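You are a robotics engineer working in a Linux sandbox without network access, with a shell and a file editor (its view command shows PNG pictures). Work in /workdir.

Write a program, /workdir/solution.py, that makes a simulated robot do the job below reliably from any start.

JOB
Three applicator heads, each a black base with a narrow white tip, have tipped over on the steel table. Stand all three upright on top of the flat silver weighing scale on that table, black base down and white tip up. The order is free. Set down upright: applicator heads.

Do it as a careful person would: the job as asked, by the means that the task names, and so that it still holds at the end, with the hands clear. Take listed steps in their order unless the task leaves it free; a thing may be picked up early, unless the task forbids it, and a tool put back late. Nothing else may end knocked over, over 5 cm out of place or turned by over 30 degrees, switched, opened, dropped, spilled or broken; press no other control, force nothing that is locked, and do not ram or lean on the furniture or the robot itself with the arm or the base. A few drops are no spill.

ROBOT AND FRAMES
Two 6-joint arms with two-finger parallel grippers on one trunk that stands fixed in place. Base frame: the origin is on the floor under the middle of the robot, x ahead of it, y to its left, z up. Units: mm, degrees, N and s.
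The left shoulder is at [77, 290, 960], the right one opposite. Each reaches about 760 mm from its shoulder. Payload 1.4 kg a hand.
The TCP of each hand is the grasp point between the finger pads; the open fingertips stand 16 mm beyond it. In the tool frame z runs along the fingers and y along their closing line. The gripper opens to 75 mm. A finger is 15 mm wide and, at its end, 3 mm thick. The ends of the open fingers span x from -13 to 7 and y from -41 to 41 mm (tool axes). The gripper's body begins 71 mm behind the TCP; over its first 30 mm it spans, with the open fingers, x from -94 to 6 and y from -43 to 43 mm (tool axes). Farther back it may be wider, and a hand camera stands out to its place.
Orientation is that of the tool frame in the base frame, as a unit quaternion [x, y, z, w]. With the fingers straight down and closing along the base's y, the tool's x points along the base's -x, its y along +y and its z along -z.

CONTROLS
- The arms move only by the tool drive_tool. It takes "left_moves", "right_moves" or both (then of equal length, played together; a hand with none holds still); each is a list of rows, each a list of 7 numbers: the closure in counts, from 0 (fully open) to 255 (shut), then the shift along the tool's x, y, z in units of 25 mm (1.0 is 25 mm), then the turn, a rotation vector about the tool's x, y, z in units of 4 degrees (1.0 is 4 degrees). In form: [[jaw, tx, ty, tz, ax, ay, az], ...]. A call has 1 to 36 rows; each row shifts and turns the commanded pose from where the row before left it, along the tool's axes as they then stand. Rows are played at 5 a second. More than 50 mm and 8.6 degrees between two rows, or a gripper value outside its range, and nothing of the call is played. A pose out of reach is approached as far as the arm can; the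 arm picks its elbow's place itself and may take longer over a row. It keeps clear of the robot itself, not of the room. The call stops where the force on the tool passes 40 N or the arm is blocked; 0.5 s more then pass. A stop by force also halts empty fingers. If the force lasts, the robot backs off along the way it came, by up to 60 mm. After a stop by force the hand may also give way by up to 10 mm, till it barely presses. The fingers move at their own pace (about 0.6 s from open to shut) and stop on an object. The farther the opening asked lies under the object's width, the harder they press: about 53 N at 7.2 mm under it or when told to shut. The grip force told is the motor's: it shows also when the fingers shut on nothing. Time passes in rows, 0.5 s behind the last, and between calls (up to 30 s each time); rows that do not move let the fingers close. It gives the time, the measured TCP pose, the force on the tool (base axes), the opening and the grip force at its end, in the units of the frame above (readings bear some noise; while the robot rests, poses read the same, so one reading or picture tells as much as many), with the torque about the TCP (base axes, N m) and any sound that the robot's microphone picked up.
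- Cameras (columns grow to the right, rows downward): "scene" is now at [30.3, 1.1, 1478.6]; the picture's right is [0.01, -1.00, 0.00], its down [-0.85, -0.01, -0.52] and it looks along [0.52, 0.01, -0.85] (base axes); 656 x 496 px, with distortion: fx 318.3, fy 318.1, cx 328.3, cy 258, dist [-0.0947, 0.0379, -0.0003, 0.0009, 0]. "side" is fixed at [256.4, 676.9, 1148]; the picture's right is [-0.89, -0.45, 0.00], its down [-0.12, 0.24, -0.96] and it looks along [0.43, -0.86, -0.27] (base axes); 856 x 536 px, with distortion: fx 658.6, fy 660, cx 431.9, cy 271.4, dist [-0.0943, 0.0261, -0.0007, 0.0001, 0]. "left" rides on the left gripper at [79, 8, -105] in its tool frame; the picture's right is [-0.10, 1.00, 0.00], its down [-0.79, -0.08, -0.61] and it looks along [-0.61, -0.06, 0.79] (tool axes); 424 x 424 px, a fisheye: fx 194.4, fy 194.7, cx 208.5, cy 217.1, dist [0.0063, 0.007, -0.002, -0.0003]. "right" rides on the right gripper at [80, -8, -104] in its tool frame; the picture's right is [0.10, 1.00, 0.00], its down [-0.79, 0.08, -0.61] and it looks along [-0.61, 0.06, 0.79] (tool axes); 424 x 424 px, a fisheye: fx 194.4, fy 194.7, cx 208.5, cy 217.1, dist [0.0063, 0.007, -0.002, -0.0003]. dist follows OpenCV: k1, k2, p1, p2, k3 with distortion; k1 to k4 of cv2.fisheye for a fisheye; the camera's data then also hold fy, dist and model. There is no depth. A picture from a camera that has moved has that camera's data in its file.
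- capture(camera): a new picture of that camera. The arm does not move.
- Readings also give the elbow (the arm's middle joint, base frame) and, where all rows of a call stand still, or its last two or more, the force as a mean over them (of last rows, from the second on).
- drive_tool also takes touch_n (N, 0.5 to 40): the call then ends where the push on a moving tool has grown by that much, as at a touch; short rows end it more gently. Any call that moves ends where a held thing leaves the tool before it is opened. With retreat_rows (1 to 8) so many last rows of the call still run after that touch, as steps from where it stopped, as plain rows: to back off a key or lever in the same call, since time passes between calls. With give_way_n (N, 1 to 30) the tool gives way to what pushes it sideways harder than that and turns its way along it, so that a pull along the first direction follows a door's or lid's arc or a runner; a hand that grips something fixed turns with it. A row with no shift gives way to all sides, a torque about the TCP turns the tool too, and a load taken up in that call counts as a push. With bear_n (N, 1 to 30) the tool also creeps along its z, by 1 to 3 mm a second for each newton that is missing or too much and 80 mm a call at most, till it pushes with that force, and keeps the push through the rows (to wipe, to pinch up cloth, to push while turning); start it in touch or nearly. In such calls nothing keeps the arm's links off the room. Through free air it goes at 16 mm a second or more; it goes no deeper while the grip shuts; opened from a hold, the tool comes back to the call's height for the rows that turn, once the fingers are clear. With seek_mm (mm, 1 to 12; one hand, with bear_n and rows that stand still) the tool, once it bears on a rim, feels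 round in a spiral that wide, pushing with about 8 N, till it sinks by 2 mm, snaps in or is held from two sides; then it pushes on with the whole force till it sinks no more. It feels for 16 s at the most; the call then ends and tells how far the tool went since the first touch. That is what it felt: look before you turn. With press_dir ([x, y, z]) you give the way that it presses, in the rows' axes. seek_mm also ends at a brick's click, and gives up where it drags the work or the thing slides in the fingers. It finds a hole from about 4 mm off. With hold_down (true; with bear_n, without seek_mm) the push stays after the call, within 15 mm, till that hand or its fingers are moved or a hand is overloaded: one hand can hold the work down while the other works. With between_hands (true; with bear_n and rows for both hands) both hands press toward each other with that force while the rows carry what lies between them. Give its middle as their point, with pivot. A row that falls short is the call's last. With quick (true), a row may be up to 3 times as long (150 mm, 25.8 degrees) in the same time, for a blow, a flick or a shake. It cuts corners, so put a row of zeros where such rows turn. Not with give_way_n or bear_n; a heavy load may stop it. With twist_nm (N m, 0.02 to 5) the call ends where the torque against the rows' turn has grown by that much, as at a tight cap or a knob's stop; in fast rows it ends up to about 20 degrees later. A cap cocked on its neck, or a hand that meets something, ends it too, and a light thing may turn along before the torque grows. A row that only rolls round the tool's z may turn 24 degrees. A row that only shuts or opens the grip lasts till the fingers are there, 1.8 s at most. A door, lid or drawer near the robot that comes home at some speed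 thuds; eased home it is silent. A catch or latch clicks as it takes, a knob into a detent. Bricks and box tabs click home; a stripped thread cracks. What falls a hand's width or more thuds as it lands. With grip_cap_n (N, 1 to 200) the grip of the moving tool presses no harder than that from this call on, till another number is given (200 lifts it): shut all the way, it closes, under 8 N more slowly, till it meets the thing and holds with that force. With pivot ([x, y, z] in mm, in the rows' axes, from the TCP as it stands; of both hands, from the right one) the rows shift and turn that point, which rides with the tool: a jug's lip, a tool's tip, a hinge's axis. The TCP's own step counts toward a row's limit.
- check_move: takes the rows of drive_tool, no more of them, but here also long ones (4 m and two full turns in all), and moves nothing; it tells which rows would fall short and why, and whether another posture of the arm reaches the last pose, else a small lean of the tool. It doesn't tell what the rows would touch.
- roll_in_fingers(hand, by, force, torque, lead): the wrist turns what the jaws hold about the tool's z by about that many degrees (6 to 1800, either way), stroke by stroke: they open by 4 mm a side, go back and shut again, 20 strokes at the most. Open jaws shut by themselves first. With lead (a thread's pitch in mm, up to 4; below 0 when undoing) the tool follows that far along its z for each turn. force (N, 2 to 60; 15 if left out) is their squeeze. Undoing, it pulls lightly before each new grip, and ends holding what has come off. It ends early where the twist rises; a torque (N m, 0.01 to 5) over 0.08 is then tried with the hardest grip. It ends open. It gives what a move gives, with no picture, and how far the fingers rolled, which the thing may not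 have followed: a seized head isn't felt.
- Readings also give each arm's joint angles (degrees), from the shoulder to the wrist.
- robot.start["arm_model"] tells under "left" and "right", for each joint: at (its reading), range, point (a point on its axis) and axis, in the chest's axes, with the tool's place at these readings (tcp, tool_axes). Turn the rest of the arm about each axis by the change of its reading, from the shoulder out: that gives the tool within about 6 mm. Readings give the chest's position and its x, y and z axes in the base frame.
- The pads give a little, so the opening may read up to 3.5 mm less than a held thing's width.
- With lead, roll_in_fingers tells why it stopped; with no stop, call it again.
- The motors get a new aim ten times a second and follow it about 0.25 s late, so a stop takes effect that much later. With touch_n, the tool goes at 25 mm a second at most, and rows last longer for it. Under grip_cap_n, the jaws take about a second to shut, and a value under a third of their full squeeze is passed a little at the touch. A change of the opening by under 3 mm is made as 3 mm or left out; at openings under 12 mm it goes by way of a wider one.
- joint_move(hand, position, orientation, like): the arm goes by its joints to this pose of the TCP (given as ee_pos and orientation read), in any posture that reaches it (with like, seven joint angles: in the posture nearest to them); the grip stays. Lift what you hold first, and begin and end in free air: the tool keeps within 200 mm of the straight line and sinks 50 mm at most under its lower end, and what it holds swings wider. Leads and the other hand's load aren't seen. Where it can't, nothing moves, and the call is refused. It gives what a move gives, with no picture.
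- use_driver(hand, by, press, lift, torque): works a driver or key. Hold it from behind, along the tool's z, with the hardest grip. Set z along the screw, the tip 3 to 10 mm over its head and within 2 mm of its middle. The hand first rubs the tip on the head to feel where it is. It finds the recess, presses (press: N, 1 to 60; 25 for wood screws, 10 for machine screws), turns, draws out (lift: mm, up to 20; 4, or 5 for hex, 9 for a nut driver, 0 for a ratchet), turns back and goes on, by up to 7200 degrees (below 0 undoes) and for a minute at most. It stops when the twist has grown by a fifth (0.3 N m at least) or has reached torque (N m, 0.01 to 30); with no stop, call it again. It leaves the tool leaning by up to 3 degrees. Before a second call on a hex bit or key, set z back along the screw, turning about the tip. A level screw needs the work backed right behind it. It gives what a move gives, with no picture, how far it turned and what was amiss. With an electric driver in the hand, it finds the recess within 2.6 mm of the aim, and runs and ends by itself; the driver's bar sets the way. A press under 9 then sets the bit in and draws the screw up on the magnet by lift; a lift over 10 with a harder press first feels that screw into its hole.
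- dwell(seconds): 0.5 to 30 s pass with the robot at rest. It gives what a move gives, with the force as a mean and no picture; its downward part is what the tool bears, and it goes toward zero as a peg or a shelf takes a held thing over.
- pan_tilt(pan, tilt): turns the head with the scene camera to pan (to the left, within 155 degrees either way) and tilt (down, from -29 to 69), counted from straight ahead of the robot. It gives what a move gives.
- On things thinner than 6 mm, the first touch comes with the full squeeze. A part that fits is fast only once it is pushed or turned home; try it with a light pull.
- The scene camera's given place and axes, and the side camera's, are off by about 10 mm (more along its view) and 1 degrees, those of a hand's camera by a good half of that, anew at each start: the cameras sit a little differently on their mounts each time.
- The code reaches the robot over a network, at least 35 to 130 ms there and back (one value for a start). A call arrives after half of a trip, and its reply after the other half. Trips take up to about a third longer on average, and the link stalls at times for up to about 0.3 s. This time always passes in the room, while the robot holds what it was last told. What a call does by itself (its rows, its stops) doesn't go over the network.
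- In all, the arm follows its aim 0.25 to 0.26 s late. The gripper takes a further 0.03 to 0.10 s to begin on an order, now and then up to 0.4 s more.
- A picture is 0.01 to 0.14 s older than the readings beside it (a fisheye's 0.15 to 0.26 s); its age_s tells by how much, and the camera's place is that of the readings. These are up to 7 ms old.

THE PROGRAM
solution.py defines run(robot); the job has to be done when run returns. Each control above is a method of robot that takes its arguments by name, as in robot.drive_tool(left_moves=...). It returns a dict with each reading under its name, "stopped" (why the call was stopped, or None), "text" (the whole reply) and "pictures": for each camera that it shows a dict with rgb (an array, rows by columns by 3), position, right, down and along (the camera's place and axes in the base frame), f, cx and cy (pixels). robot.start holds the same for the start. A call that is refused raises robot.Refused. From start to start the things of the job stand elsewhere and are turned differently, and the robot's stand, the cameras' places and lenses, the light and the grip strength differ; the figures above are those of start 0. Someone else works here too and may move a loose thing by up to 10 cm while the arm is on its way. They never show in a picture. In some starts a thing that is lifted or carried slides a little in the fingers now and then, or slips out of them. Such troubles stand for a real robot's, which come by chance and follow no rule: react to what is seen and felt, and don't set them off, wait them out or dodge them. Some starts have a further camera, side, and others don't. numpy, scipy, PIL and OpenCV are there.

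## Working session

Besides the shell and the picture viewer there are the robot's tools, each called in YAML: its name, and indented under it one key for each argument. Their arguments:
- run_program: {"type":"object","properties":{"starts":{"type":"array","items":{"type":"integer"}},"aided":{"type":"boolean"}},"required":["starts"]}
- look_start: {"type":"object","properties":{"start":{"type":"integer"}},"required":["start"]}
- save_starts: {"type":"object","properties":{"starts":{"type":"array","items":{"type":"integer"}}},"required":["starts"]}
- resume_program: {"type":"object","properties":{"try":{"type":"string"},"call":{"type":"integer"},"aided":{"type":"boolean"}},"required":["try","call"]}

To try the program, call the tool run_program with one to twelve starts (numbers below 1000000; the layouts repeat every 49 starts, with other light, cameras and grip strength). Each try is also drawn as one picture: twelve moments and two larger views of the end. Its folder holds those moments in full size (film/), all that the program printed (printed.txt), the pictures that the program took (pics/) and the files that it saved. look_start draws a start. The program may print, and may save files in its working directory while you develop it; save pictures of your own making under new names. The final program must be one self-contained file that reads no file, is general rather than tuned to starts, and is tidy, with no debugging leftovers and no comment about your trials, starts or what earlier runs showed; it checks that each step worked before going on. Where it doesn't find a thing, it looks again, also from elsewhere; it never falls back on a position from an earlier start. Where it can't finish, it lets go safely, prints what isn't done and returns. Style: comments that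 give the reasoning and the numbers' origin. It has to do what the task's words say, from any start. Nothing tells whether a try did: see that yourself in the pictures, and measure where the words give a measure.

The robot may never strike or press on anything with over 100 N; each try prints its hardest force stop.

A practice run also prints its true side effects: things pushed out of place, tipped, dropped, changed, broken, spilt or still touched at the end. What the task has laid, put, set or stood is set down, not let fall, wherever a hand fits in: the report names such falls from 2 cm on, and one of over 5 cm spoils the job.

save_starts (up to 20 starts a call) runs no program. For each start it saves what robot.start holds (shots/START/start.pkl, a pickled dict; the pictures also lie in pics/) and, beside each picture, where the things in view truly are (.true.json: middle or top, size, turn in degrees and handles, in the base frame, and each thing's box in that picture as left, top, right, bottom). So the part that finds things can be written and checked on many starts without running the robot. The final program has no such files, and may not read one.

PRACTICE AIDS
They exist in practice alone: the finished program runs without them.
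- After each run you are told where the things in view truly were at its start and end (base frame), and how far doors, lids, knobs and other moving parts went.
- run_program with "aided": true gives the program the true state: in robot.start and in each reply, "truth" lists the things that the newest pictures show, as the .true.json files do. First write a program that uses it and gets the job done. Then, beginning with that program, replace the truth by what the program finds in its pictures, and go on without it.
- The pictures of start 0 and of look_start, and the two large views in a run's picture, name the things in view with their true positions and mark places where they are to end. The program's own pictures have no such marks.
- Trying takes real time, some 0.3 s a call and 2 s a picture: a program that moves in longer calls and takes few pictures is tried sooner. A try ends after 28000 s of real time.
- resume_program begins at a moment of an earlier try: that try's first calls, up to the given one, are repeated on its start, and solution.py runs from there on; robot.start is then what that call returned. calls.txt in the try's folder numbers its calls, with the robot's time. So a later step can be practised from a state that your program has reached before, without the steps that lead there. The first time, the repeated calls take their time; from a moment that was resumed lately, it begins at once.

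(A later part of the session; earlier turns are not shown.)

```bash
cd /workdir; ls; wc -l src/*.py; cat src/build.sh; cat runs/023_start410884/log.txt | cut -c1-220 | head -150
```

```text
dev
pics
runs
shots
solution.py
src
start0
  246 src/a_geometry.py
  386 src/b_vision.py
  267 src/c_plan.py
  140 src/d_arm.py
  361 src/e_job.py
   68 src/z_debug.py
 1468 total
#!/bin/sh
cd /workdir/src
if [ "$1" = final ]; then cat a_geometry.py b_vision.py c_plan.py d_arm.py e_job.py > ../solution.py
else cat a_geometry.py b_vision.py c_plan.py d_arm.py e_job.py z_debug.py > ../solution.py; fi
python3 -m py_compile ../solution.py && rm -rf ../__pycache__
[  1     4]      err [ 2.7 -0.9  0.1] [ 0.1  0.2 -0.1] at [302.7 429.1 970.1] D331 w25.4 F [-2.5 -2.3 -1.3]
[  2     8]      err [ 1.2 -1.5 -4.4] [0.4 0.5 0.2] at [ 301.2 -431.5  965.6] D329 w27.0 F [ 4.3 -0.8  3. ]
[  4     9]    scale () 0.96 [601.5  -6.3] -174
[  4     9] SURVEY edge 492.0 ['[639.1 139.2 800. ] h-87', '[ 607.5 -188.4  800. ] h-86', '[ 710.6 -189.3  800. ] h-87'] 
[  5    14]      err [-0.2 -2.4  3.4] [-0.2 -0.1 -0.2] at [ 552.3 -275.8  883.4] D463 w0.0 F [-5.4 -0.6 -0.4]
[  6    14]    fit 0.98 [ 598.1 -178.6  786.8] h-89 d [ -9.5   9.8 -13.2] lean [-0.3  1.5] 
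[  6    14]    fit 0.84 [ 595.5 -178.5  784.7] h-78 SIDE d [-12.    9.8 -15.3] lean [ 5.3 -0.6] 
[  6    14]    fit 0.50 [ 607.7 -152.9  781.2] h-87 STANDING d [  0.2  35.4 -18.8] lean [ 3.6 -0.2] 
[  7    14]    scale (6,) 0.96 [601.5  -6.3] -174
[  7    14]    scale (130,) 0.96 [601.5  -6.3] -174
[  7    14]   inspected right [ 598.1 -178.6  786.8] h-89 offset [ -9.5   9.8 -13.2]
[  7    14] STAND right o56 tilt32 cost11
[  7    14]   spot [634.4 -17.2 804.8] az56 tilt55 of 67 inset60
[  8    23]      err [1.7 0.4 4.3] [-0.1 -0.6  0.2] at [ 599.3 -171.7  859. ] D511 w55.6 F [-7.1  1.6  1.2]
[  9    23]    fit 0.94 [ 607.5 -181.4  797.8] h-90 d [ 9.4 -2.8 11. ] lean [0.  0.4] 
[  9    23]    fit 0.65 [ 602.7 -182.7  797.1] h-88 SIDE d [ 4.6 -4.1 10.3] lean [-8.4  0.5] 
[ 10    25]      err [-2.4  0.1 -2.7] [ 0.   0.6 -0. ] at [ 604.5 -174.8  835. ] D507 w55.6 F [-6.4  1.   0.1]
[ 11    25]    fit 0.90 [ 607.3 -181.7  796.9] h-91 d [-0.2 -0.3 -0.9] lean [0.7 0.3] 
[ 12    26]      err [-1.9  0.5  0.4] [ 0.   0.5 -0.2] at [ 604.8 -174.7  822.2] D504 w55.6 F [-11.2   0.9   0.2]
[ 13    28]      err [ 1.7 -0.   4.9] [-0.2 -0.3 -0.1] at [ 608.4 -175.2  817.7] D505 w55.6 F [-5.1  0.8 -0.2]
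[ 14    28]    fit 0.86 [ 607.2 -181.7  797.3] h-90 d [-0.  -0.   0.3] lean [0.4 0.2] 
[ 14    28]   in place, miss [0.  1.8 2.6]
[ 15    32]    grip 0 -> 30.6
[ 16    34]      err [ 0.1  0.2 -4.9] [0.  0.3 0. ] at [ 610.  -175.2  838.7] D509 w30.6 F [ 3.5  0.1 -0.9]
[ 17    34]    scale (6,) 0.96 [601.5  -6.3] -174
[ 17    34]    scale (130,) 0.96 [601.5  -6.3] -174
[ 17    34]   spot [633.4  -7.3 804.8] az57 tilt56 of 68 inset70
[ 18    42]      err [1.4 2.8 8.9] [ 0.4 -0.8 -0.3] at [625.6  -9.6 865.8] D469 w30.6 F [ 5.6  1.  -1.6]
[ 19    42]    scale (6,) 0.71 [599.5  -6.5] -175
[ 19    42]    scale (130,) 0.71 [599.5  -6.5] -175
[ 20    42]    fit 0.97 [ 609.3 -184.3  796.4] h-96 d [ 2.1 -2.6 -0.9] lean [0.5 0.2] 
[ 20    42]   spot [633.4  -7.3 804.8] az57 tilt56 of 68 inset70
[ 21    44]      err [-2.9  2.6  1.2] [-0.1 -0.3  0.2] at [624.7 -13.1 855.2] D469 w30.6 F [-2.8 -1.2  0.9]
[ 22    45]      err [-3.3 -1.6 -3.2] [-0.5  1.  -0.1] at [624.3 -17.3 840.8] D469 w30.6 F [-5.3 -2.4  1.1]
[ 23    47]      err [1.9 1.  5. ] [ 0.5 -0.6  0. ] at [629.5 -14.7 845. ] D469 w30.6 F [-3.3 -0.7  1. ]
[ 24    48]      err [2.7 1.  5.4] [ 0.5 -0.7 -0. ] at [630.3 -14.7 841.4] D469 w30.6 F [-0.4  1.   1.7]
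[ 25    49]    touch True [ 2.4  1.7 21.8]
[ 26    51]    grip 51 -> 50.6
[ 27    53]      err [3.8 1.  5.2] [ 0.4 -1.  -0. ] at [620.3 -33.7 908.6] D463 w50.6 F [ 6.1  2.7 -1.4]
[ 28    53]    fit 0.84 [623.3 -16.2 805.7] h55 d [-12.5 -10.7 -20.9] lean [ 8.9 -1.2] 
[ 28    53]    fit 0.30 [633.7   5.9 792.9] h84 SIDE d [ -2.1  11.5 -33.7] lean [0.3 0.8] 
[ 28    53]    fit 0.39 [625.5 -14.1 805. ] h20 STANDING d [-10.3  -8.5 -21.6] lean [ 0.  -0.5] 
[ 28    53] Setback: the head was not seen to stay upright.
[ 29    56]      err [-0.8 -2.2 -3.8] [-0.1  0.5  0.2] at [619.5 -35.9 954.8] D478 w50.6 F [ 0.3  0.5 -1.6]
[ 30    62]      err [ 2.1 -0.5  3. ] [-0.5 -0.9 -0.2] at [ 302.1 -430.5  973. ] D330 w0.0 F [ 2.6 -0.4  1.3]
[ 31    62]    scale () 0.96 [601.5  -6.3] -174
[ 31    62] SURVEY edge 492.0 ['[611.  -38.6 818. ] h-126', '[639.1 139.2 800. ] h-87', '[ 710.6 -189.4  800. ] h-87'] 
[ 32    68]      err [-4.3 -2.4 -3. ] [-0.3  0.6 -0. ] at [ 542.2 -116.2  881.8] D487 w0.0 F [-0.5 -0.7  1. ]
[ 33    68]    fit 0.95 [605.3 -34.9 802.5] h-128 d [ 3.8 -6.1 -2.4] lean [-3.5  0.5] 
[ 33    68]    fit 0.69 [560.6 -63.3 838. ] h56 SIDE d [-40.9 -34.5  33.2] lean [8.2 1.1] 
[ 33    68]    fit 0.52 [625.5 -12.3 801.2] h54 STANDING d [24.  16.5 -3.6] lean [0.6 0.3] 
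[ 34    68]    scale (6,) 0.93 [601.5  -6.3] -174
[ 34    68]    scale (130,) 0.93 [601.5  -6.3] -174
[ 34    68]   inspected right [605.3 -34.9 802.5] h-128 offset [ -5.7   3.7 -15.5]
[ 34    68] FETCH right o56 tilt40 cost2 -> [ 558.3 -236.   784.5] h120
[ 35    71]      err [2.8 1.  2.2] [ 0.4 -0.6  0.2] at [612.8 -28.1 871.4] D502 w55.6 F [-7.5 -3.2  0.1]
[ 36    71]    fit 0.94 [604.9 -37.4 809.3] h-128 d [-0.4 -2.5  6.8] lean [-3.5  0.8] 
[ 36    71]    fit 0.56 [627.6 -15.6 780.2] h-137 SIDE d [ 22.4  19.3 -22.2] lean [ 2.8 -0.4] 
[ 37    73]      err [ 3.6 -2.   8.6] [ 0.2 -1.2 -0.2] at [613.3 -33.7 856.6] D495 w55.6 F [0.  0.1 0.9]
[ 38    73]    fit 0.94 [606.4 -40.4 809.2] h-129 d [ 1.5 -3.1 -0.1] lean [-3.8  0.6] 
[ 39    75]      err [0.6 0.1 1.8] [ 0.1 -0.3 -0.2] at [611.8 -34.6 834.8] D492 w55.6 F [ 0.7 -0.1  1.5]
[ 40    77]      err [ 1.4 -0.2  2.6] [ 0.2 -0.1  0.1] at [612.6 -34.9 826.6] D492 w55.6 F [-4.6 -1.1  2.9]
[ 41    77]    fit 0.93 [606.4 -41.7 809.5] h-129 d [-0.  -1.3  0.3] lean [-7.3  1. ] 
[ 41    77]   in place, miss [-1.7  0.3  0.3]
[ 42    81]    grip 0 -> 30.4
[ 43    83]      err [-0.6 -1.4 -3.1] [-0.4  0.1 -0.2] at [612.6 -34.3 848.8] D496 w30.4 F [ 0.5  0.9 -1.1]
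[ 44    89]      err [-1.6  0.1 -0.2] [0.1 0.9 0.1] at [ 561.5 -249.2  836.1] D457 w30.4 F [ 1.1  0.3 -1.1]
[ 45    89]    scale (6,) 0.95 [601.5  -6.3] -174
[ 45    89]    scale (130,) 0.95 [601.5  -6.3] -174
[ 46    91]      err [-0.6  0.  -7. ] [-0.1  0.8 -0.1] at [ 562.5 -249.3  815.3] D454 w30.4 F [4.8 2.1 0.4]
[ 47    92]      err [-1.9 -0.4 -5.2] [-0.2  0.8 -0.3] at [ 561.2 -249.7  813.1] D453 w30.4 F [6.6 2.9 0.1]
[ 48    94]      err [-2.4 -0.9 -2.4] [-0.3  0.8 -0.1] at [ 560.7 -250.2  811.9] D452 w30.4 F [4.1 1.7 2.7]
[ 49    95]      err [-2.5 -1.4  1.4] [-0.6  0.5 -0.1] at [ 560.6 -250.7  811.7] D451 w30.4 F [3.4 3.2 3.3]
[ 50    96]      err [-2.4 -1.4  5.2] [-0.7  0.6  0.1] at [ 560.7 -250.7  811.5] D450 w30.4 F [1.9 2.8 4.5]
[ 51    98]    touch True [-2.4 -0.6  3.6]
[ 52    99]    grip 50 -> 50.2
[ 53   102]      err [1.  0.7 1.4] [ 0.2  0.  -0.1] at [ 554.4 -231.6  881.6] D466 w50.2 F [ 1.8  0.6 -1.7]
[ 54   106]      err [-4.2  2.6  1.6] [-0.1 -0.1  0.1] at [ 295.8 -427.4  971.6] D327 w0.0 F [-0.9  0.6 -1.5]
[ 55   106]    scale () 0.96 [601.5  -6.3] -174
[ 55   106] SURVEY edge 492.0 ['[ 560. -246.  800.] h122', '[639.  139.2 800. ] h-87', '[ 710.6 -189.4  800. ] h-86'] 
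[ 56   110]      err [1.2 1.3 2.8] [-0.1 -0.5 -0.2] at [ 500.5 -326.   867.3] D407 w0.0 F [-8.  -0.2 -1.4]
[ 57   110]    fit 0.96 [ 554.7 -232.3  787.4] h117 d [ 0.4 10.   2.9] lean [-2.4 -1.4] 
[ 57   110]    fit 0.91 [ 575.8 -222.1  764.7] h111 SIDE d [ 21.5  20.3 -19.8] lean [-2.   1.3] 
[ 57   110]    fit 0.60 [ 570.4 -240.   783.8] h-46 STANDING d [16.   2.4 -0.6] lean [1.2 0.5] 
[ 58   110]    scale (6,) 0.96 [601.5  -6.3] -174
[ 58   110]    scale (130,) 0.96 [601.5  -6.3] -174
[ 58   110]   inspected right [ 554.7 -232.3  787.4] h117 offset [ -5.3  13.7 -12.6]
[ 58   110] STAND right o56 tilt35 cost0
[ 58   110]   spot [638.5 -13.3 805.4] az56 tilt56 of 62 inset60
[ 59   118]      err [ 1.5 -1.   0.2] [ 0.3 -0.  -0.1] at [ 559.3 -238.4  855.2] D460 w55.8 F [-4.3 -2.2  1.1]
[ 60   118]    fit 0.99 [ 556.7 -242.7  795. ] h122 d [  2.  -10.4   7.6] lean [-1.3 -0. ] 
[ 60   118]    fit 0.72 [ 560.3 -239.1  794. ] h125 SIDE d [ 5.6 -6.8  6.7] lean [-6.8  0.4] 
[ 61   120]      err [ 0.1 -0.7 -5.2] [ 0.2  0.4 -0.5] at [ 559.9 -248.4  829.5] D437 w55.8 F [ 4.5  2.  -1.5]
[ 62   120]    fit 0.98 [ 558.6 -244.   793.1] h121 d [ 1.9 -1.3 -1.9] lean [-1.4  0.2] 
[ 63   122]      err [-1.  -1.5 -1.3] [-0.2  0.1  0.1] at [ 560.6 -250.6  816.5] D434 w55.8 F [0.  1.  2.2]
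[ 64   123]      err [-1.2  0.   4.2] [-0.7  0.7  0.2] at [ 560.4 -249.1  813. ] D436 w56.0 F [-5.3 -2.3  2.6]
[ 65   123]    fit 0.99 [ 559.5 -242.1  792.5] h122 d [ 0.9  1.9 -0.6] lean [-1.   0.2] 
[ 65   123]   in place, miss [-0.5  2.8  2.8]
[ 66   127]    grip 0 -> 30.4
[ 67   129]      err [-1.   0.4 -1.3] [0.2 0.2 0.1] at [ 564.1 -246.5  837.1] D439 w30.4 F [ 0.  -0.5 -1.7]
[ 68   129]    scale (6,) 0.95 [601.5  -6.3] -174
[ 68   129]    scale (130,) 0.95 [601.5  -6.3] -174
[ 68   129]   spot [605.6  13.4 805.4] az-0 tilt57 of 63 inset80
[ 69   136]      err [0.  1.9 1. ] [-0.3  0.2  0.4] at [595.1  13.  855.9] D453 w30.4 F [-2.5 -1.6  0.6]
[ 70   136]    scale (6,) 0.57 [597.3  -4.7] -174
[ 70   136]    scale (130,) 0.61 [ 551.6 -106.1] 168
[ 71   136]    fit 0.89 [ 560.5 -240.4  793.5] h123 d [1.  1.7 1. ] lean [-1.3 -0.1] 
[ 71   136]   spot [605.6  13.4 805.4] az-0 tilt56 of 62 inset80
[ 72   138]      err [ 0.7 -0.6  1.7] [-0.3  0.1  0.1] at [596.7  12.6 855.8] D455 w30.4 F [-6.8 -5.   0.6]
[ 73   140]      err [0.4 1.5 3. ] [ 0.4 -0.2 -0.1] at [596.4  14.7 847.1] D454 w30.4 F [ 0.6 -0.3  2.3]
[ 74   141]      err [-0.8 -0.5  1.1] [ 0.3 -0.  -0.1] at [595.2  12.7 841.2] D451 w30.4 F [ 0.1 -0.5  1.6]
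[ 75   143]      err [-0.  -0.3  1.1] [ 0.2 -0.3 -0.3] at [596.   12.9 837.2] D451 w30.4 F [-0.6 -0.4  1.5]
[ 76   144]      err [ 0.2 -0.3  1.2] [ 0.1 -0.2 -0.1] at [596.2  12.9 833.3] D451 w30.4 F [-0.7  0.7  1.3]
[ 77   146]      err [-0.   0.2  0.7] [ 0.2 -0.2  0.1] at [596.   13.4 828.8] D450 w30.4 F [2.9 2.4 0. ]
[ 78   147]      err [-0.2 -0.2  1.3] [-0.  -0.   0.1] at [595.8  13.  825.4] D450 w30.4 F [ 2.2  2.1 -0.1]
[ 79   148]      err [ 0.3 -0.   1.3] [-0.  -0.   0.1] at [596.3  13.2 821.4] D450 w30.4 F [-1.9 -1.   2.3]
[ 80   150]      err [1.2 1.2 4.8] [ 0.3 -0.4  0.1] at [597.2  14.4 820.9] D450 w30.4 F [-1.8 -0.7  2.8]
[ 81   151]      err [3.3 1.8 8.6] [ 0.6 -1.1 -0.1] at [599.3  15.  820.7] D450 w30.4 F [-2.2 -2.2  3.4]
[ 82   152]    touch True [3.8 2.1 1.3]
[ 83   154]    grip 50 -> 50.4
[ 84   156]      err [ 1.   0.2 -1.6] [-0.2  0.2  0. ] at [575.7  15.6 881.2] D440 w50.4 F [ 5.3  3.2 -1.9]
[ 85   156]    fit 0.93 [622.6  19.8 800.9] h16 d [13.2  4.3 -5.7] lean [-0.5 -1. ] 
[ 85   156]    fit 0.64 [617.4   9.3 792.6] h-33 SIDE d [  8.1  -6.2 -14. ] lean [-6.2  0.5] 
[ 85   156]    fit 0.93 [604.7  14.2 804.6] h8 STANDING d [-4.7 -1.3 -2. ] lean [3. 1.] 
[ 86   162]      err [-1.1 -0.9 -0.8] [-0.2 -0.3 -0. ] at [ 298.9 -430.9  969.2] D327 w0.0 F [ 1.6 -0.7 -0.6]
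[ 87   162]    scale () 0.95 [601.5  -6.3] -174
[ 87   162] SURVEY edge 492.0 ['[608.8  18.5 818. ] h13 STANDING DONE', '[639.  139.1 800. ] h-87', '[ 710.5 -189.3  800. ] h-86'] 
[ 88   169]      err [-3.5 -0.5 -1.6] [-0.   1.  -0.3] at [ 646.7 -261.1  865.8] D488 w0.0 F [-10.3  -0.6  -1.1]
[ 89   169]    fit 0.93 [ 704.8 -178.4  783.1] h-87 d [-0.4 -2.8 -4.3] lean [-2.   1.9] 
[ 89   169]    fit 0.74 [ 694.5 -162.3  780.1] h48 SIDE d [-10.8  13.3  -7.3] lean [ 7.3 -0.5] 
[ 89   169]    fit 0.52 [ 702.1 -162.7  789.7] h93 STANDING d [-3.1 12.9  2.4] lean [-3.9 -0.6] 
[ 90   169]    scale (6,) 0.96 [601.5  -6.3] -174
[ 90   169]    scale (130,) 0.96 [601.5  -6.3] -174
[ 90   169]   inspected right [ 704.8 -178.4  783.1] h-87 offset [ -5.7  11.  -16.9]
[ 90   169] DRAG right o0 tilt42 cost0 [-139.8   -1.7   -0. ]
[ 91   175]      err [2.  0.  5.2] [-0.1 -1.  -0.1] at [ 710.6 -172.8  863. ] D491 w0.0 F [-3.8 -1.   0.4]
[ 92   175]    fit 0.88 [ 704.6 -183.   786.2] h-89 d [-0.2 -4.6  3.1] lean [-1.7  0.4] 
[ 92   175]    fit 0.57 [ 705.9 -191.1  771.3] h-85 SIDE d [  1.1 -12.7 -11.8] lean [-2.7  0.1] 
[ 93   177]      err [-1.5 -0.6 -0.2] [0.1 0.6 0.1] at [ 706.4 -178.3  832.8] D482 w0.0 F [-0.4  1.1  1.6]
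[ 94   177]    fit 0.69 [ 707.2 -185.8  784. ] h-88 d [ 2.6 -2.8 -2.2] lean [ 2.6 -0.1] 
[ 94   177]   in place, miss [-1.1 -1.9 20.4]
[ 95   180]      err [5.5 0.8 8.4] [ 0.2 -1.3 -0.1] at [ 713.8 -178.6  805.8] D480 w0.0 F [-4.7 -0.3  2.5]
[ 96   186]      err [5.4 1.1 6.3] [ 0.4 -1.4 -0.3] at [ 573.9 -179.9  803.7] D342 w0.0 F [ 4.4  0.4 -1.4]
[ 97   188]      err [ 0.4 -1.   0.6] [ 0.1 -0.6 -0.2] at [ 568.9 -182.   858. ] D347 w0.0 F [-1.4 -0.9 -2.4]
[ 98   192]      err [ 1.6  2.2 -1. ] [ 0.1 -0.  -0.2] at [ 301.6 -427.8  969. ] D329 w0.0 F [ 1.6 -0.7  0.8]
[ 99   192]    scale () 0.95 [601.5  -6.3] -174
[ 99   192] SURVEY edge 492.0 ['[609.   18.7 818. ] h9 STANDING DONE', '[ 568.4 -176.7  800. ] h-105', '[639.1 139.2 800. ] h-87'] 
[100   197]      err [ 2.7  0.3 -3.6] [-0.   0.  -0.1] at [ 510.4 -250.5  859.5] D417 w0.0 F [-5.5 -1.1  0.2]
[101   197]    fit 0.96 [ 562.7 -167.4  785.4] h-105 d [-0.  -1.6  2.3] lean [-2.4  1.3] 
[101   197]    fit 0.76 [ 566.4 -162.7  777.5] h-90 SIDE d [ 3.7  3.1 -5.6] lean [4.9 0.2] 
```

```bash
cd /workdir; cat src/a_geometry.py src/d_arm.py
```

```text
"""Stand three tipped-over applicator heads upright on the weighing scale.

A head is stood up in one grip: the fingers take its black base across the
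width while the hand leans over the white tip, and set it down with the hand
leaning the other way. The arm can take that grip only near the table's front,
so a head that lies badly is first fetched there, and one that lies too far off
to be pinched is first drawn nearer under a fingertip.

Each round surveys the table with the scene camera, measures one head with a
hand camera and makes one of these three moves. Slips, falls and things moved
by someone else therefore show in the next survey and are simply dealt with.

Units are mm and degrees, in the base frame unless said otherwise.
"""
import copy
from dataclasses import dataclass, replace

import cv2
import numpy as np
from scipy.ndimage import map_coordinates, uniform_filter
from scipy.spatial.transform import Rotation

HEADS = 3
TABLE = 800.0                           # height of the table's top
SCALE_TOP = TABLE + 18.0
SCALE_HALF = np.array([110.0, 85.0])    # half the platter's length and width
BUTTON = np.array([85.0, 55.0])         # tare button, from the platter's middle
BACK_ROW = 335.0                        # from the front edge; the tall things stand behind this
UP = np.array([0.0, 0.0, 1.0])
SIDE = {"left": 1, "right": -1}


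class Setback(Exception):
    """A move did not work out; the next round looks afresh."""


# ------------------------------------------------------------------ geometry

def rot(vector):
    return Rotation.from_rotvec(np.radians(vector)).as_matrix()


def rotvec(R):
    return np.degrees(Rotation.from_matrix(R).as_rotvec())


def about(axis, angle):
    """Turns about x, y or z (axis 0, 1, 2), for an array of angles of any shape."""
    a = np.radians(angle)
    i, j = (axis + 1) % 3, (axis + 2) % 3
    R = np.zeros(np.shape(a) + (3, 3))
    R[..., axis, axis] = 1
    R[..., i, i] = R[..., j, j] = np.cos(a)
    R[..., j, i], R[..., i, j] = np.sin(a), -np.sin(a)
    return R


def level(azimuth):
    """Level unit vector towards an azimuth."""
    return about(2, azimuth)[..., 0]


def dot(a, b):
    return (a * b).sum(-1)


def norm(v):
    return np.linalg.norm(v, axis=-1)


def wrap(angle):
    return (angle + 180) % 360 - 180


def grid(*axes):
    """All combinations of the given values, one flat array per argument."""
    return [g.ravel() for g in np.meshgrid(*axes, indexing="ij")]


def tool(azimuth, tilt, roll=0.0):
    """Hand orientation: fingers down, then tipped towards the azimuth by tilt.

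    Without roll the closing line is level. A positive tilt lowers the camera's
    side of the hand, a negative one the side of the fingers' fins.
    """
    return about(2, azimuth) @ about(1, 180 - np.asarray(tilt, float)) @ about(2, roll)


# ---------------------------------------------------------------- kinematics
# Lengths and joint ranges are those of robot.start["arm_model"]: a turret, three
# parallel joints (shoulder, elbow, wrist pitch), wrist yaw and roll.

TURRET = {hand: np.array([60.0, 300.0 * s, 960.0]) for hand, s in SIDE.items()}
SHOULDER_OUT, UPPER_ARM, FOREARM, WRIST, HAND, TCP_ASIDE = 20.0, 264.0, 252.3, 74.0, 166.1, 44.6
ELBOW_STRAIGHT = 13.76
JOINT_MIN = np.array([-148.0, -88, 2, -88, 2, -118])
JOINT_MAX = np.array([173.0, 118, 175, 88, 178, 118])
MAX_SPAN = 511.0    # shoulder to wrist; in the last 5 mm the elbow moves erratically


def inverse(hand, p, R):
    """Joint angles for poses of the TCP, and the span that they ask of the arm."""
    s, x, z = SIDE[hand], R[..., 0], R[..., 2]
    wrist = p - HAND * z - TCP_ASIDE * x - TURRET[hand]
    turret = np.degrees(np.arctan2(wrist[..., 1], wrist[..., 0]))
    out, across = level(turret), level(turret + 90)
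    link = z - dot(z, across)[..., None] * across
    link = link / norm(link)[..., None]
    r, h = dot(wrist - WRIST * link, out) - SHOULDER_OUT, (wrist - WRIST * link)[..., 2]
    span = np.hypot(r, h)
    bend = np.arccos((np.minimum(span, MAX_SPAN) ** 2 - UPPER_ARM ** 2 - FOREARM ** 2)
                     / (2 * UPPER_ARM * FOREARM))
    shoulder = np.degrees(np.arctan2(r, h) - np.arctan2(FOREARM * np.sin(bend),
                                                        UPPER_ARM + FOREARM * np.cos(bend)))
    elbow = np.degrees(bend) + ELBOW_STRAIGHT
    pitch = np.degrees(np.arctan2(dot(link, out), link[..., 2])) % 360 - shoulder - elbow
    yaw = 90 + s * np.degrees(np.arcsin(np.clip(dot(z, across), -1, 1)))
    x0 = np.cross(across, link)
    roll = np.degrees(np.arctan2(dot(np.cross(x0, x), z), dot(x0, x)))
    return np.stack([-s * turret, shoulder, elbow, pitch, yaw, -s * roll], -1), span


def forward(hand, q):
    """Poses of the TCP for joint angles."""
    s = SIDE[hand]
    turret = about(2, -s * q[..., 0])
    upper = turret @ about(1, q[..., 1])
    fore = upper @ about(1, q[..., 2] - ELBOW_STRAIGHT)
    link = fore @ about(1, q[..., 3] + ELBOW_STRAIGHT)
    R = link @ about(0, s * (90 - q[..., 4])) @ about(2, -s * q[..., 5])
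    p = (TURRET[hand] + SHOULDER_OUT * turret[..., 0] + UPPER_ARM * upper[..., 2]
         + FOREARM * fore[..., 2] + WRIST * link[..., 2] + HAND * R[..., 2] + TCP_ASIDE * R[..., 0])
    return p, R


def bearing(hand, xy):
    """Azimuth in which an arm reaches out to a place."""
    d = np.asarray(xy)[..., :2] - TURRET[hand][:2]
    return np.degrees(np.arctan2(d[..., 1], d[..., 0]))


# -------------------------------------------------------------------- shapes

# A finger's outline in tool axes, measured in hand-camera pictures. Its straight
# edge runs along x = 7, on the camera's side; its fin widens to the other side.
FINGER_Z = np.array([-56.0, -48, -40, -30, -20, -10, 0, 8, 14, 16])
FINGER_THICK = np.array([23.2, 22.3, 18.95, 14.85, 10.65, 6.8, 5.1, 3.7, 2.7, 0.9])
FIN_Z = np.array([16.0, 13, 5, -5, -15, -25, -33])
FIN_X = np.array([-4.6, -7.5, -14.8, -21.9, -28.3, -34.9, -40.1])
TIP_STRAIGHT = np.array([7.0, 0.0, 16.0])   # the two corners of a pad's end, 15 mm apart
TIP_FIN = np.array([-8.0, 0.0, 16.0])


def finger_outline(side, opening):
    """Outer edge from root to tip, the pad's end, then back along the fin."""
    line = np.array([(7, y, z) for y, z in zip(FINGER_THICK, FINGER_Z)] + [(6.5, 0, 16)]
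                    + [(x, 0, z) for x, z in zip(FIN_X, FIN_Z)], float)
    line[:, 1] = side * (line[:, 1] + opening / 2)
    return line


def hand_points(opening):
    """Points on the fingers, body, camera and wrist, for clearance checks."""
    fin_x = np.interp(-FINGER_Z, np.r_[-FIN_Z, 56], np.r_[FIN_X, -94])
    thick = np.maximum(FINGER_THICK, 3)
    parts = [np.c_[7 + f * (fin_x - 7), side * (opening / 2 + g * thick), FINGER_Z]
             for side in (1, -1) for f in (0, 0.5, 1) for g in (0, 1)]
    parts.append(np.c_[tuple(grid(np.linspace(-94, 6, 5), np.linspace(-43, 43, 5), [-71, -101]))])
    parts.append([(x, y, z) for y in (-18, 0, 18) for x, z in
                  ((87, -99), (101, -117), (75, -108), (55, -125), (30, -125))])
    angle, z = grid(np.arange(0, 360, 45), np.arange(-125, -230, -25))
    parts.append(38 * level(angle) + np.outer(z, UP) - [TCP_ASIDE, 0, 0])
    return np.vstack(parts)


def ovals(*sections):
    t = np.linspace(0, 2 * np.pi, 32, endpoint=False)
    c, s = (np.sign(v) * np.abs(v) ** 0.95 for v in (np.cos(t), np.sin(t)))
    return np.vstack([np.c_[w * c, d * s, np.full(len(t), a)] for a, w, d in sections])


# A head as three convex parts, fitted to close-up pictures. Each section is
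# (distance from the base's face, half width, half thickness).
RING = ovals((0, 15.3, 8.85), (8, 14.85, 9.1))
NECK = ovals((8, 13.7, 8.4), (16.2, 12.9, 7.1))
WHITE_TIP = ovals((16.2, 9.3, 5.25), (21, 10.4, 5.3), (26, 10.25, 5.5), (31, 9.7, 5),
                  (36, 8.6, 4.1), (40, 6.8, 3), (42.5, 4.7, 1.9), (43.7, 2.5, 1.1))
HEAD_POINTS = np.vstack([RING, NECK, WHITE_TIP])
# The ways it can rest, as (turn of its own frame, height of its middle). It lies
# on ring and tip, so its axis dips: by 9 degrees when flat, by 12.6 on its narrow side.
RESTS = {"flat": (about(0, 99.0), 6.8),
         "side": (about(0, 102.6) @ about(2, 90.0), 11.5),
         "base": (np.eye(3), 22.0)}


@dataclass(eq=False)
class Head:
    """A head at rest. Lying, its tip points to the heading; standing, a flat side does."""
    spot: np.ndarray    # the point of the table or scale below its middle
    heading: float
    rest: str = "flat"
    lean: tuple = (0.0, 0.0)    # pitch and roll, as seen by a hand whose own tilt is a little off

    @property
    def standing(self):
        return self.rest == "base"

    def place(self, points):
        """Points of the head's own frame in the base frame."""
        turn, height = RESTS[self.rest]
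        points = (points - 22 * UP) @ turn.T + height * UP
        return points @ (about(2, self.heading + 90) @ rot([*self.lean, 0])).T + self.spot

    def shifted(self, shift):
        return replace(self, spot=self.spot + shift)

    def is_apart(self, others, distance):
        return all(norm(self.spot - other.spot) > distance for other in others)

    def is_like(self, other):
        return norm(self.spot - other.spot) < 15 and (self.standing or abs(wrap(self.heading - other.heading)) < 25)


@dataclass
class Scale:
    middle: np.ndarray  # of the platter's top
    heading: float      # of its length, towards the display

    def local(self, points):
        return ((points - self.middle) @ about(2, self.heading))[..., :2]

    def place(self, xy):
        xy = np.asarray(xy, float)
        return self.middle + xy @ about(2, self.heading)[:, :2].T

    def inset(self, points):
        """How far inside the platter's edge points lie; negative outside."""
        return (SCALE_HALF - np.abs(self.local(points))).min(-1)

    def carries(self, spot):
        return self.inset(spot) > 18    # a head's whole base, not just its middle

    def corners(self):
        return self.place(SCALE_HALF * [(1, 1), (1, -1), (-1, -1), (-1, 1)])


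# -------------------------------------------------------------------- motion

# Friction holds each joint back by about this much, which comes to +-10 mm at the fingers.
FRICTION = np.array([0.15, 0.9, 0.7, 0.55, 0.4, 0.33])
GRIP_N = 15     # ample for so light a thing, and too little to flick it away


class Arm:
    """One arm with its hand camera. Poses are those read; what it sees is placed by them too."""

    def __init__(self, robot, hand):
        self.robot, self.hand = robot, hand
        self.read(robot.start)
        self.aim = self.p, self.R   # rows are steps from the pose last commanded
        self.jaw = 0.0
        self.lead_up, self.lead_down = FRICTION.copy(), -FRICTION
        picture = robot.start["pictures"].get(hand) or self.capture()
        self.mount = calibrate_mount(View(picture).moved(self.R.T, -self.R.T @ self.p), self.opening)

    def read(self, reply):
        self.p = np.array(reply[self.hand + "_ee_pos"], float)
        self.R = Rotation.from_quat(reply[self.hand + "_orientation"]).as_matrix()
        self.q = inverse(self.hand, self.p, self.R)[0]
        self.opening = reply[self.hand + "_grip_width"]

    def joints(self, p, R):
        return np.clip(inverse(self.hand, p, R)[0], JOINT_MIN + 2, JOINT_MAX - 2)

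    def reaches(self, p, R):
        reached, axes = forward(self.hand, self.joints(p, R))
        return norm(reached - p) < 3 and norm(rotvec(axes.T @ R)) < 1

    def capture(self):
        return self.robot.capture(camera=self.hand)["pictures"][self.hand]

    def tool_view(self):
        """A new picture, in tool axes."""
        view = View(self.capture())
        view.p, view.R = self.mount.p, self.mount.R
        view.hide_hand(self.opening)
        return view

    def view(self):
        return self.tool_view().moved(self.R, self.p)

    def play(self, poses):
        """Command a list of poses, a row each; steps over the limit for a row are split."""
        rows, aims = [], []
        p0, R0 = self.aim
        for p1, R1 in poses:
            turn = rotvec(R0.T @ R1)
            n = int(max(norm(p1 - p0) / 48, norm(turn) / 8.4)) + 1
            shift, step = (p1 - p0) / n, rot(turn / n)
            for _ in range(n):
                rows.append([self.jaw, *map(float, R0.T @ shift / 25), *map(float, turn / n / 4)])
                p0, R0 = p0 + shift, R0 @ step
                aims.append((p0, R0))
        for i in range(0, len(rows), 36):
            reply = self.robot.drive_tool(**{self.hand + "_moves": rows[i:i + 36]}, grip_cap_n=GRIP_N)
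            self.read(reply)
            self.aim = aims[i:i + 36][-1]
            if reply["stopped"]:
                self.aim = self.p, self.R
                raise Setback(f"the {self.hand} arm stopped: {reply['stopped']}")

    def follow(self, path, step, learn=True):
        """Play a finely sampled joint path at up to step mm a row, easing in and out.

        Each joint is commanded ahead of its path by its friction. After a move in free
        air that lead is set to what the joint did lag.
        """
        p, R = forward(self.hand, path)
        turns = norm(rotvec(np.swapaxes(R[:-1], 1, 2) @ R[1:]))
        rows = np.r_[0, np.cumsum(np.maximum(norm(np.diff(p, axis=0)) / step, turns / 7) + 1e-9)]
        t = np.linspace(0, 1, int(1.4 * rows[-1]) + 3)
        t = (0.35 * t + 0.65 * (1 - np.cos(np.pi * t)) / 2) * rows[-1]
        path = np.stack([np.interp(t, rows, joint) for joint in path.T], 1)
        lead = inverse(self.hand, *self.aim)[0] - self.q
        aims = []
        for q, dq in zip(path[1:], np.diff(path, axis=0)):
            lead = lead + np.minimum(np.abs(dq) / 0.08, 1) * (np.where(dq > 0, self.lead_up, self.lead_down) - lead)
            aims.append(forward(self.hand, q + lead))
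        self.play(aims + aims[-1:])
        if learn:
            lag, last = np.clip(path[-1] + lead - self.q, -2.5, 2.5), path[-1] - path[-min(len(path), 5)]
            self.lead_up += 0.6 * (last > 0.4) * (lag - self.lead_up)
            self.lead_down += 0.6 * (last < -0.4) * (lag - self.lead_down)

    def line(self, p, R, step=10, learn=True, start=None):
        """Go straight to a pose, from where the hand is or, in touch, from the last goal."""
        p0, R0 = (self.p, self.R) if start is None else (start, R)
        f = np.linspace(0, 1, 20)[:, None]
        self.follow(self.joints(p0 + f * (p - p0), rot(f * rotvec(R @ R0.T)) @ R0), step, learn)

    def travel(self, p, R, ground, load=None):
        """Swing by the joints to a pose, no higher than is needed to pass 18 mm over all things."""
        points = hand_points(max(self.opening, 75 * (1 - self.jaw / 255)))
        points = points if load is None else np.vstack([points, load])
        f = np.linspace(0, 1, 80)
        way, axes = forward(self.hand, self.q + f[:, None] * (self.joints(p, R) - self.q))
        ends = way[[0, -1]]
        way[:, 2] = np.interp(f, [0, 1], ends[:, 2])
        z = way[:, 2] + np.maximum(18 - ground.clearance(way, axes, points), 0)
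        z = (z - 250 * np.abs(f - f[:, None])).max(1)       # ramps instead of steps
        way[:, 2] = np.minimum(np.maximum.accumulate(z), np.maximum.accumulate(z[::-1])[::-1])
        path = self.joints(np.vstack([ends[0], way, ends[1]]), axes[np.r_[0, :len(f), -1]])
        self.follow(path, 40 if load is None else 25)

    def set_jaw(self, opening):
        """The opening for the rows to come."""
        self.jaw = 255 * (1 - opening / 75)

    def grip(self, opening):
        """Shut (which takes a second under the cap on the force) or open, and stay in place."""
        self.set_jaw(opening)
        self.play([self.aim] * (4 if opening else 7))

    def ease(self):
        """Stop pressing: aimed at where it is, the arm is held there by its friction."""
        self.play([(self.p, self.R)] * 2)

    def touch_down(self, p, R, above, below):
        """Lower in small steps past a pose till the hand stays behind; True if it met something.

        Friction alone can hold it for a step, but not for two with the goal well below it.
        The arm gives by 3 mm a newton, so this presses with some 4 N.
        """
        goal = p + above * UP
        self.line(goal, R)
        heights = [np.inf, self.p[2]]
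        while goal[2] > p[2] - below:
            self.line(goal - 4 * UP, R, 5, learn=False, start=goal)
            goal = goal - 4 * UP
            heights.append(self.p[2])
            if self.p[2] - goal[2] > (5 if heights[-3] - heights[-1] < 2 else 11):
                self.ease()
                return True
        return False
```

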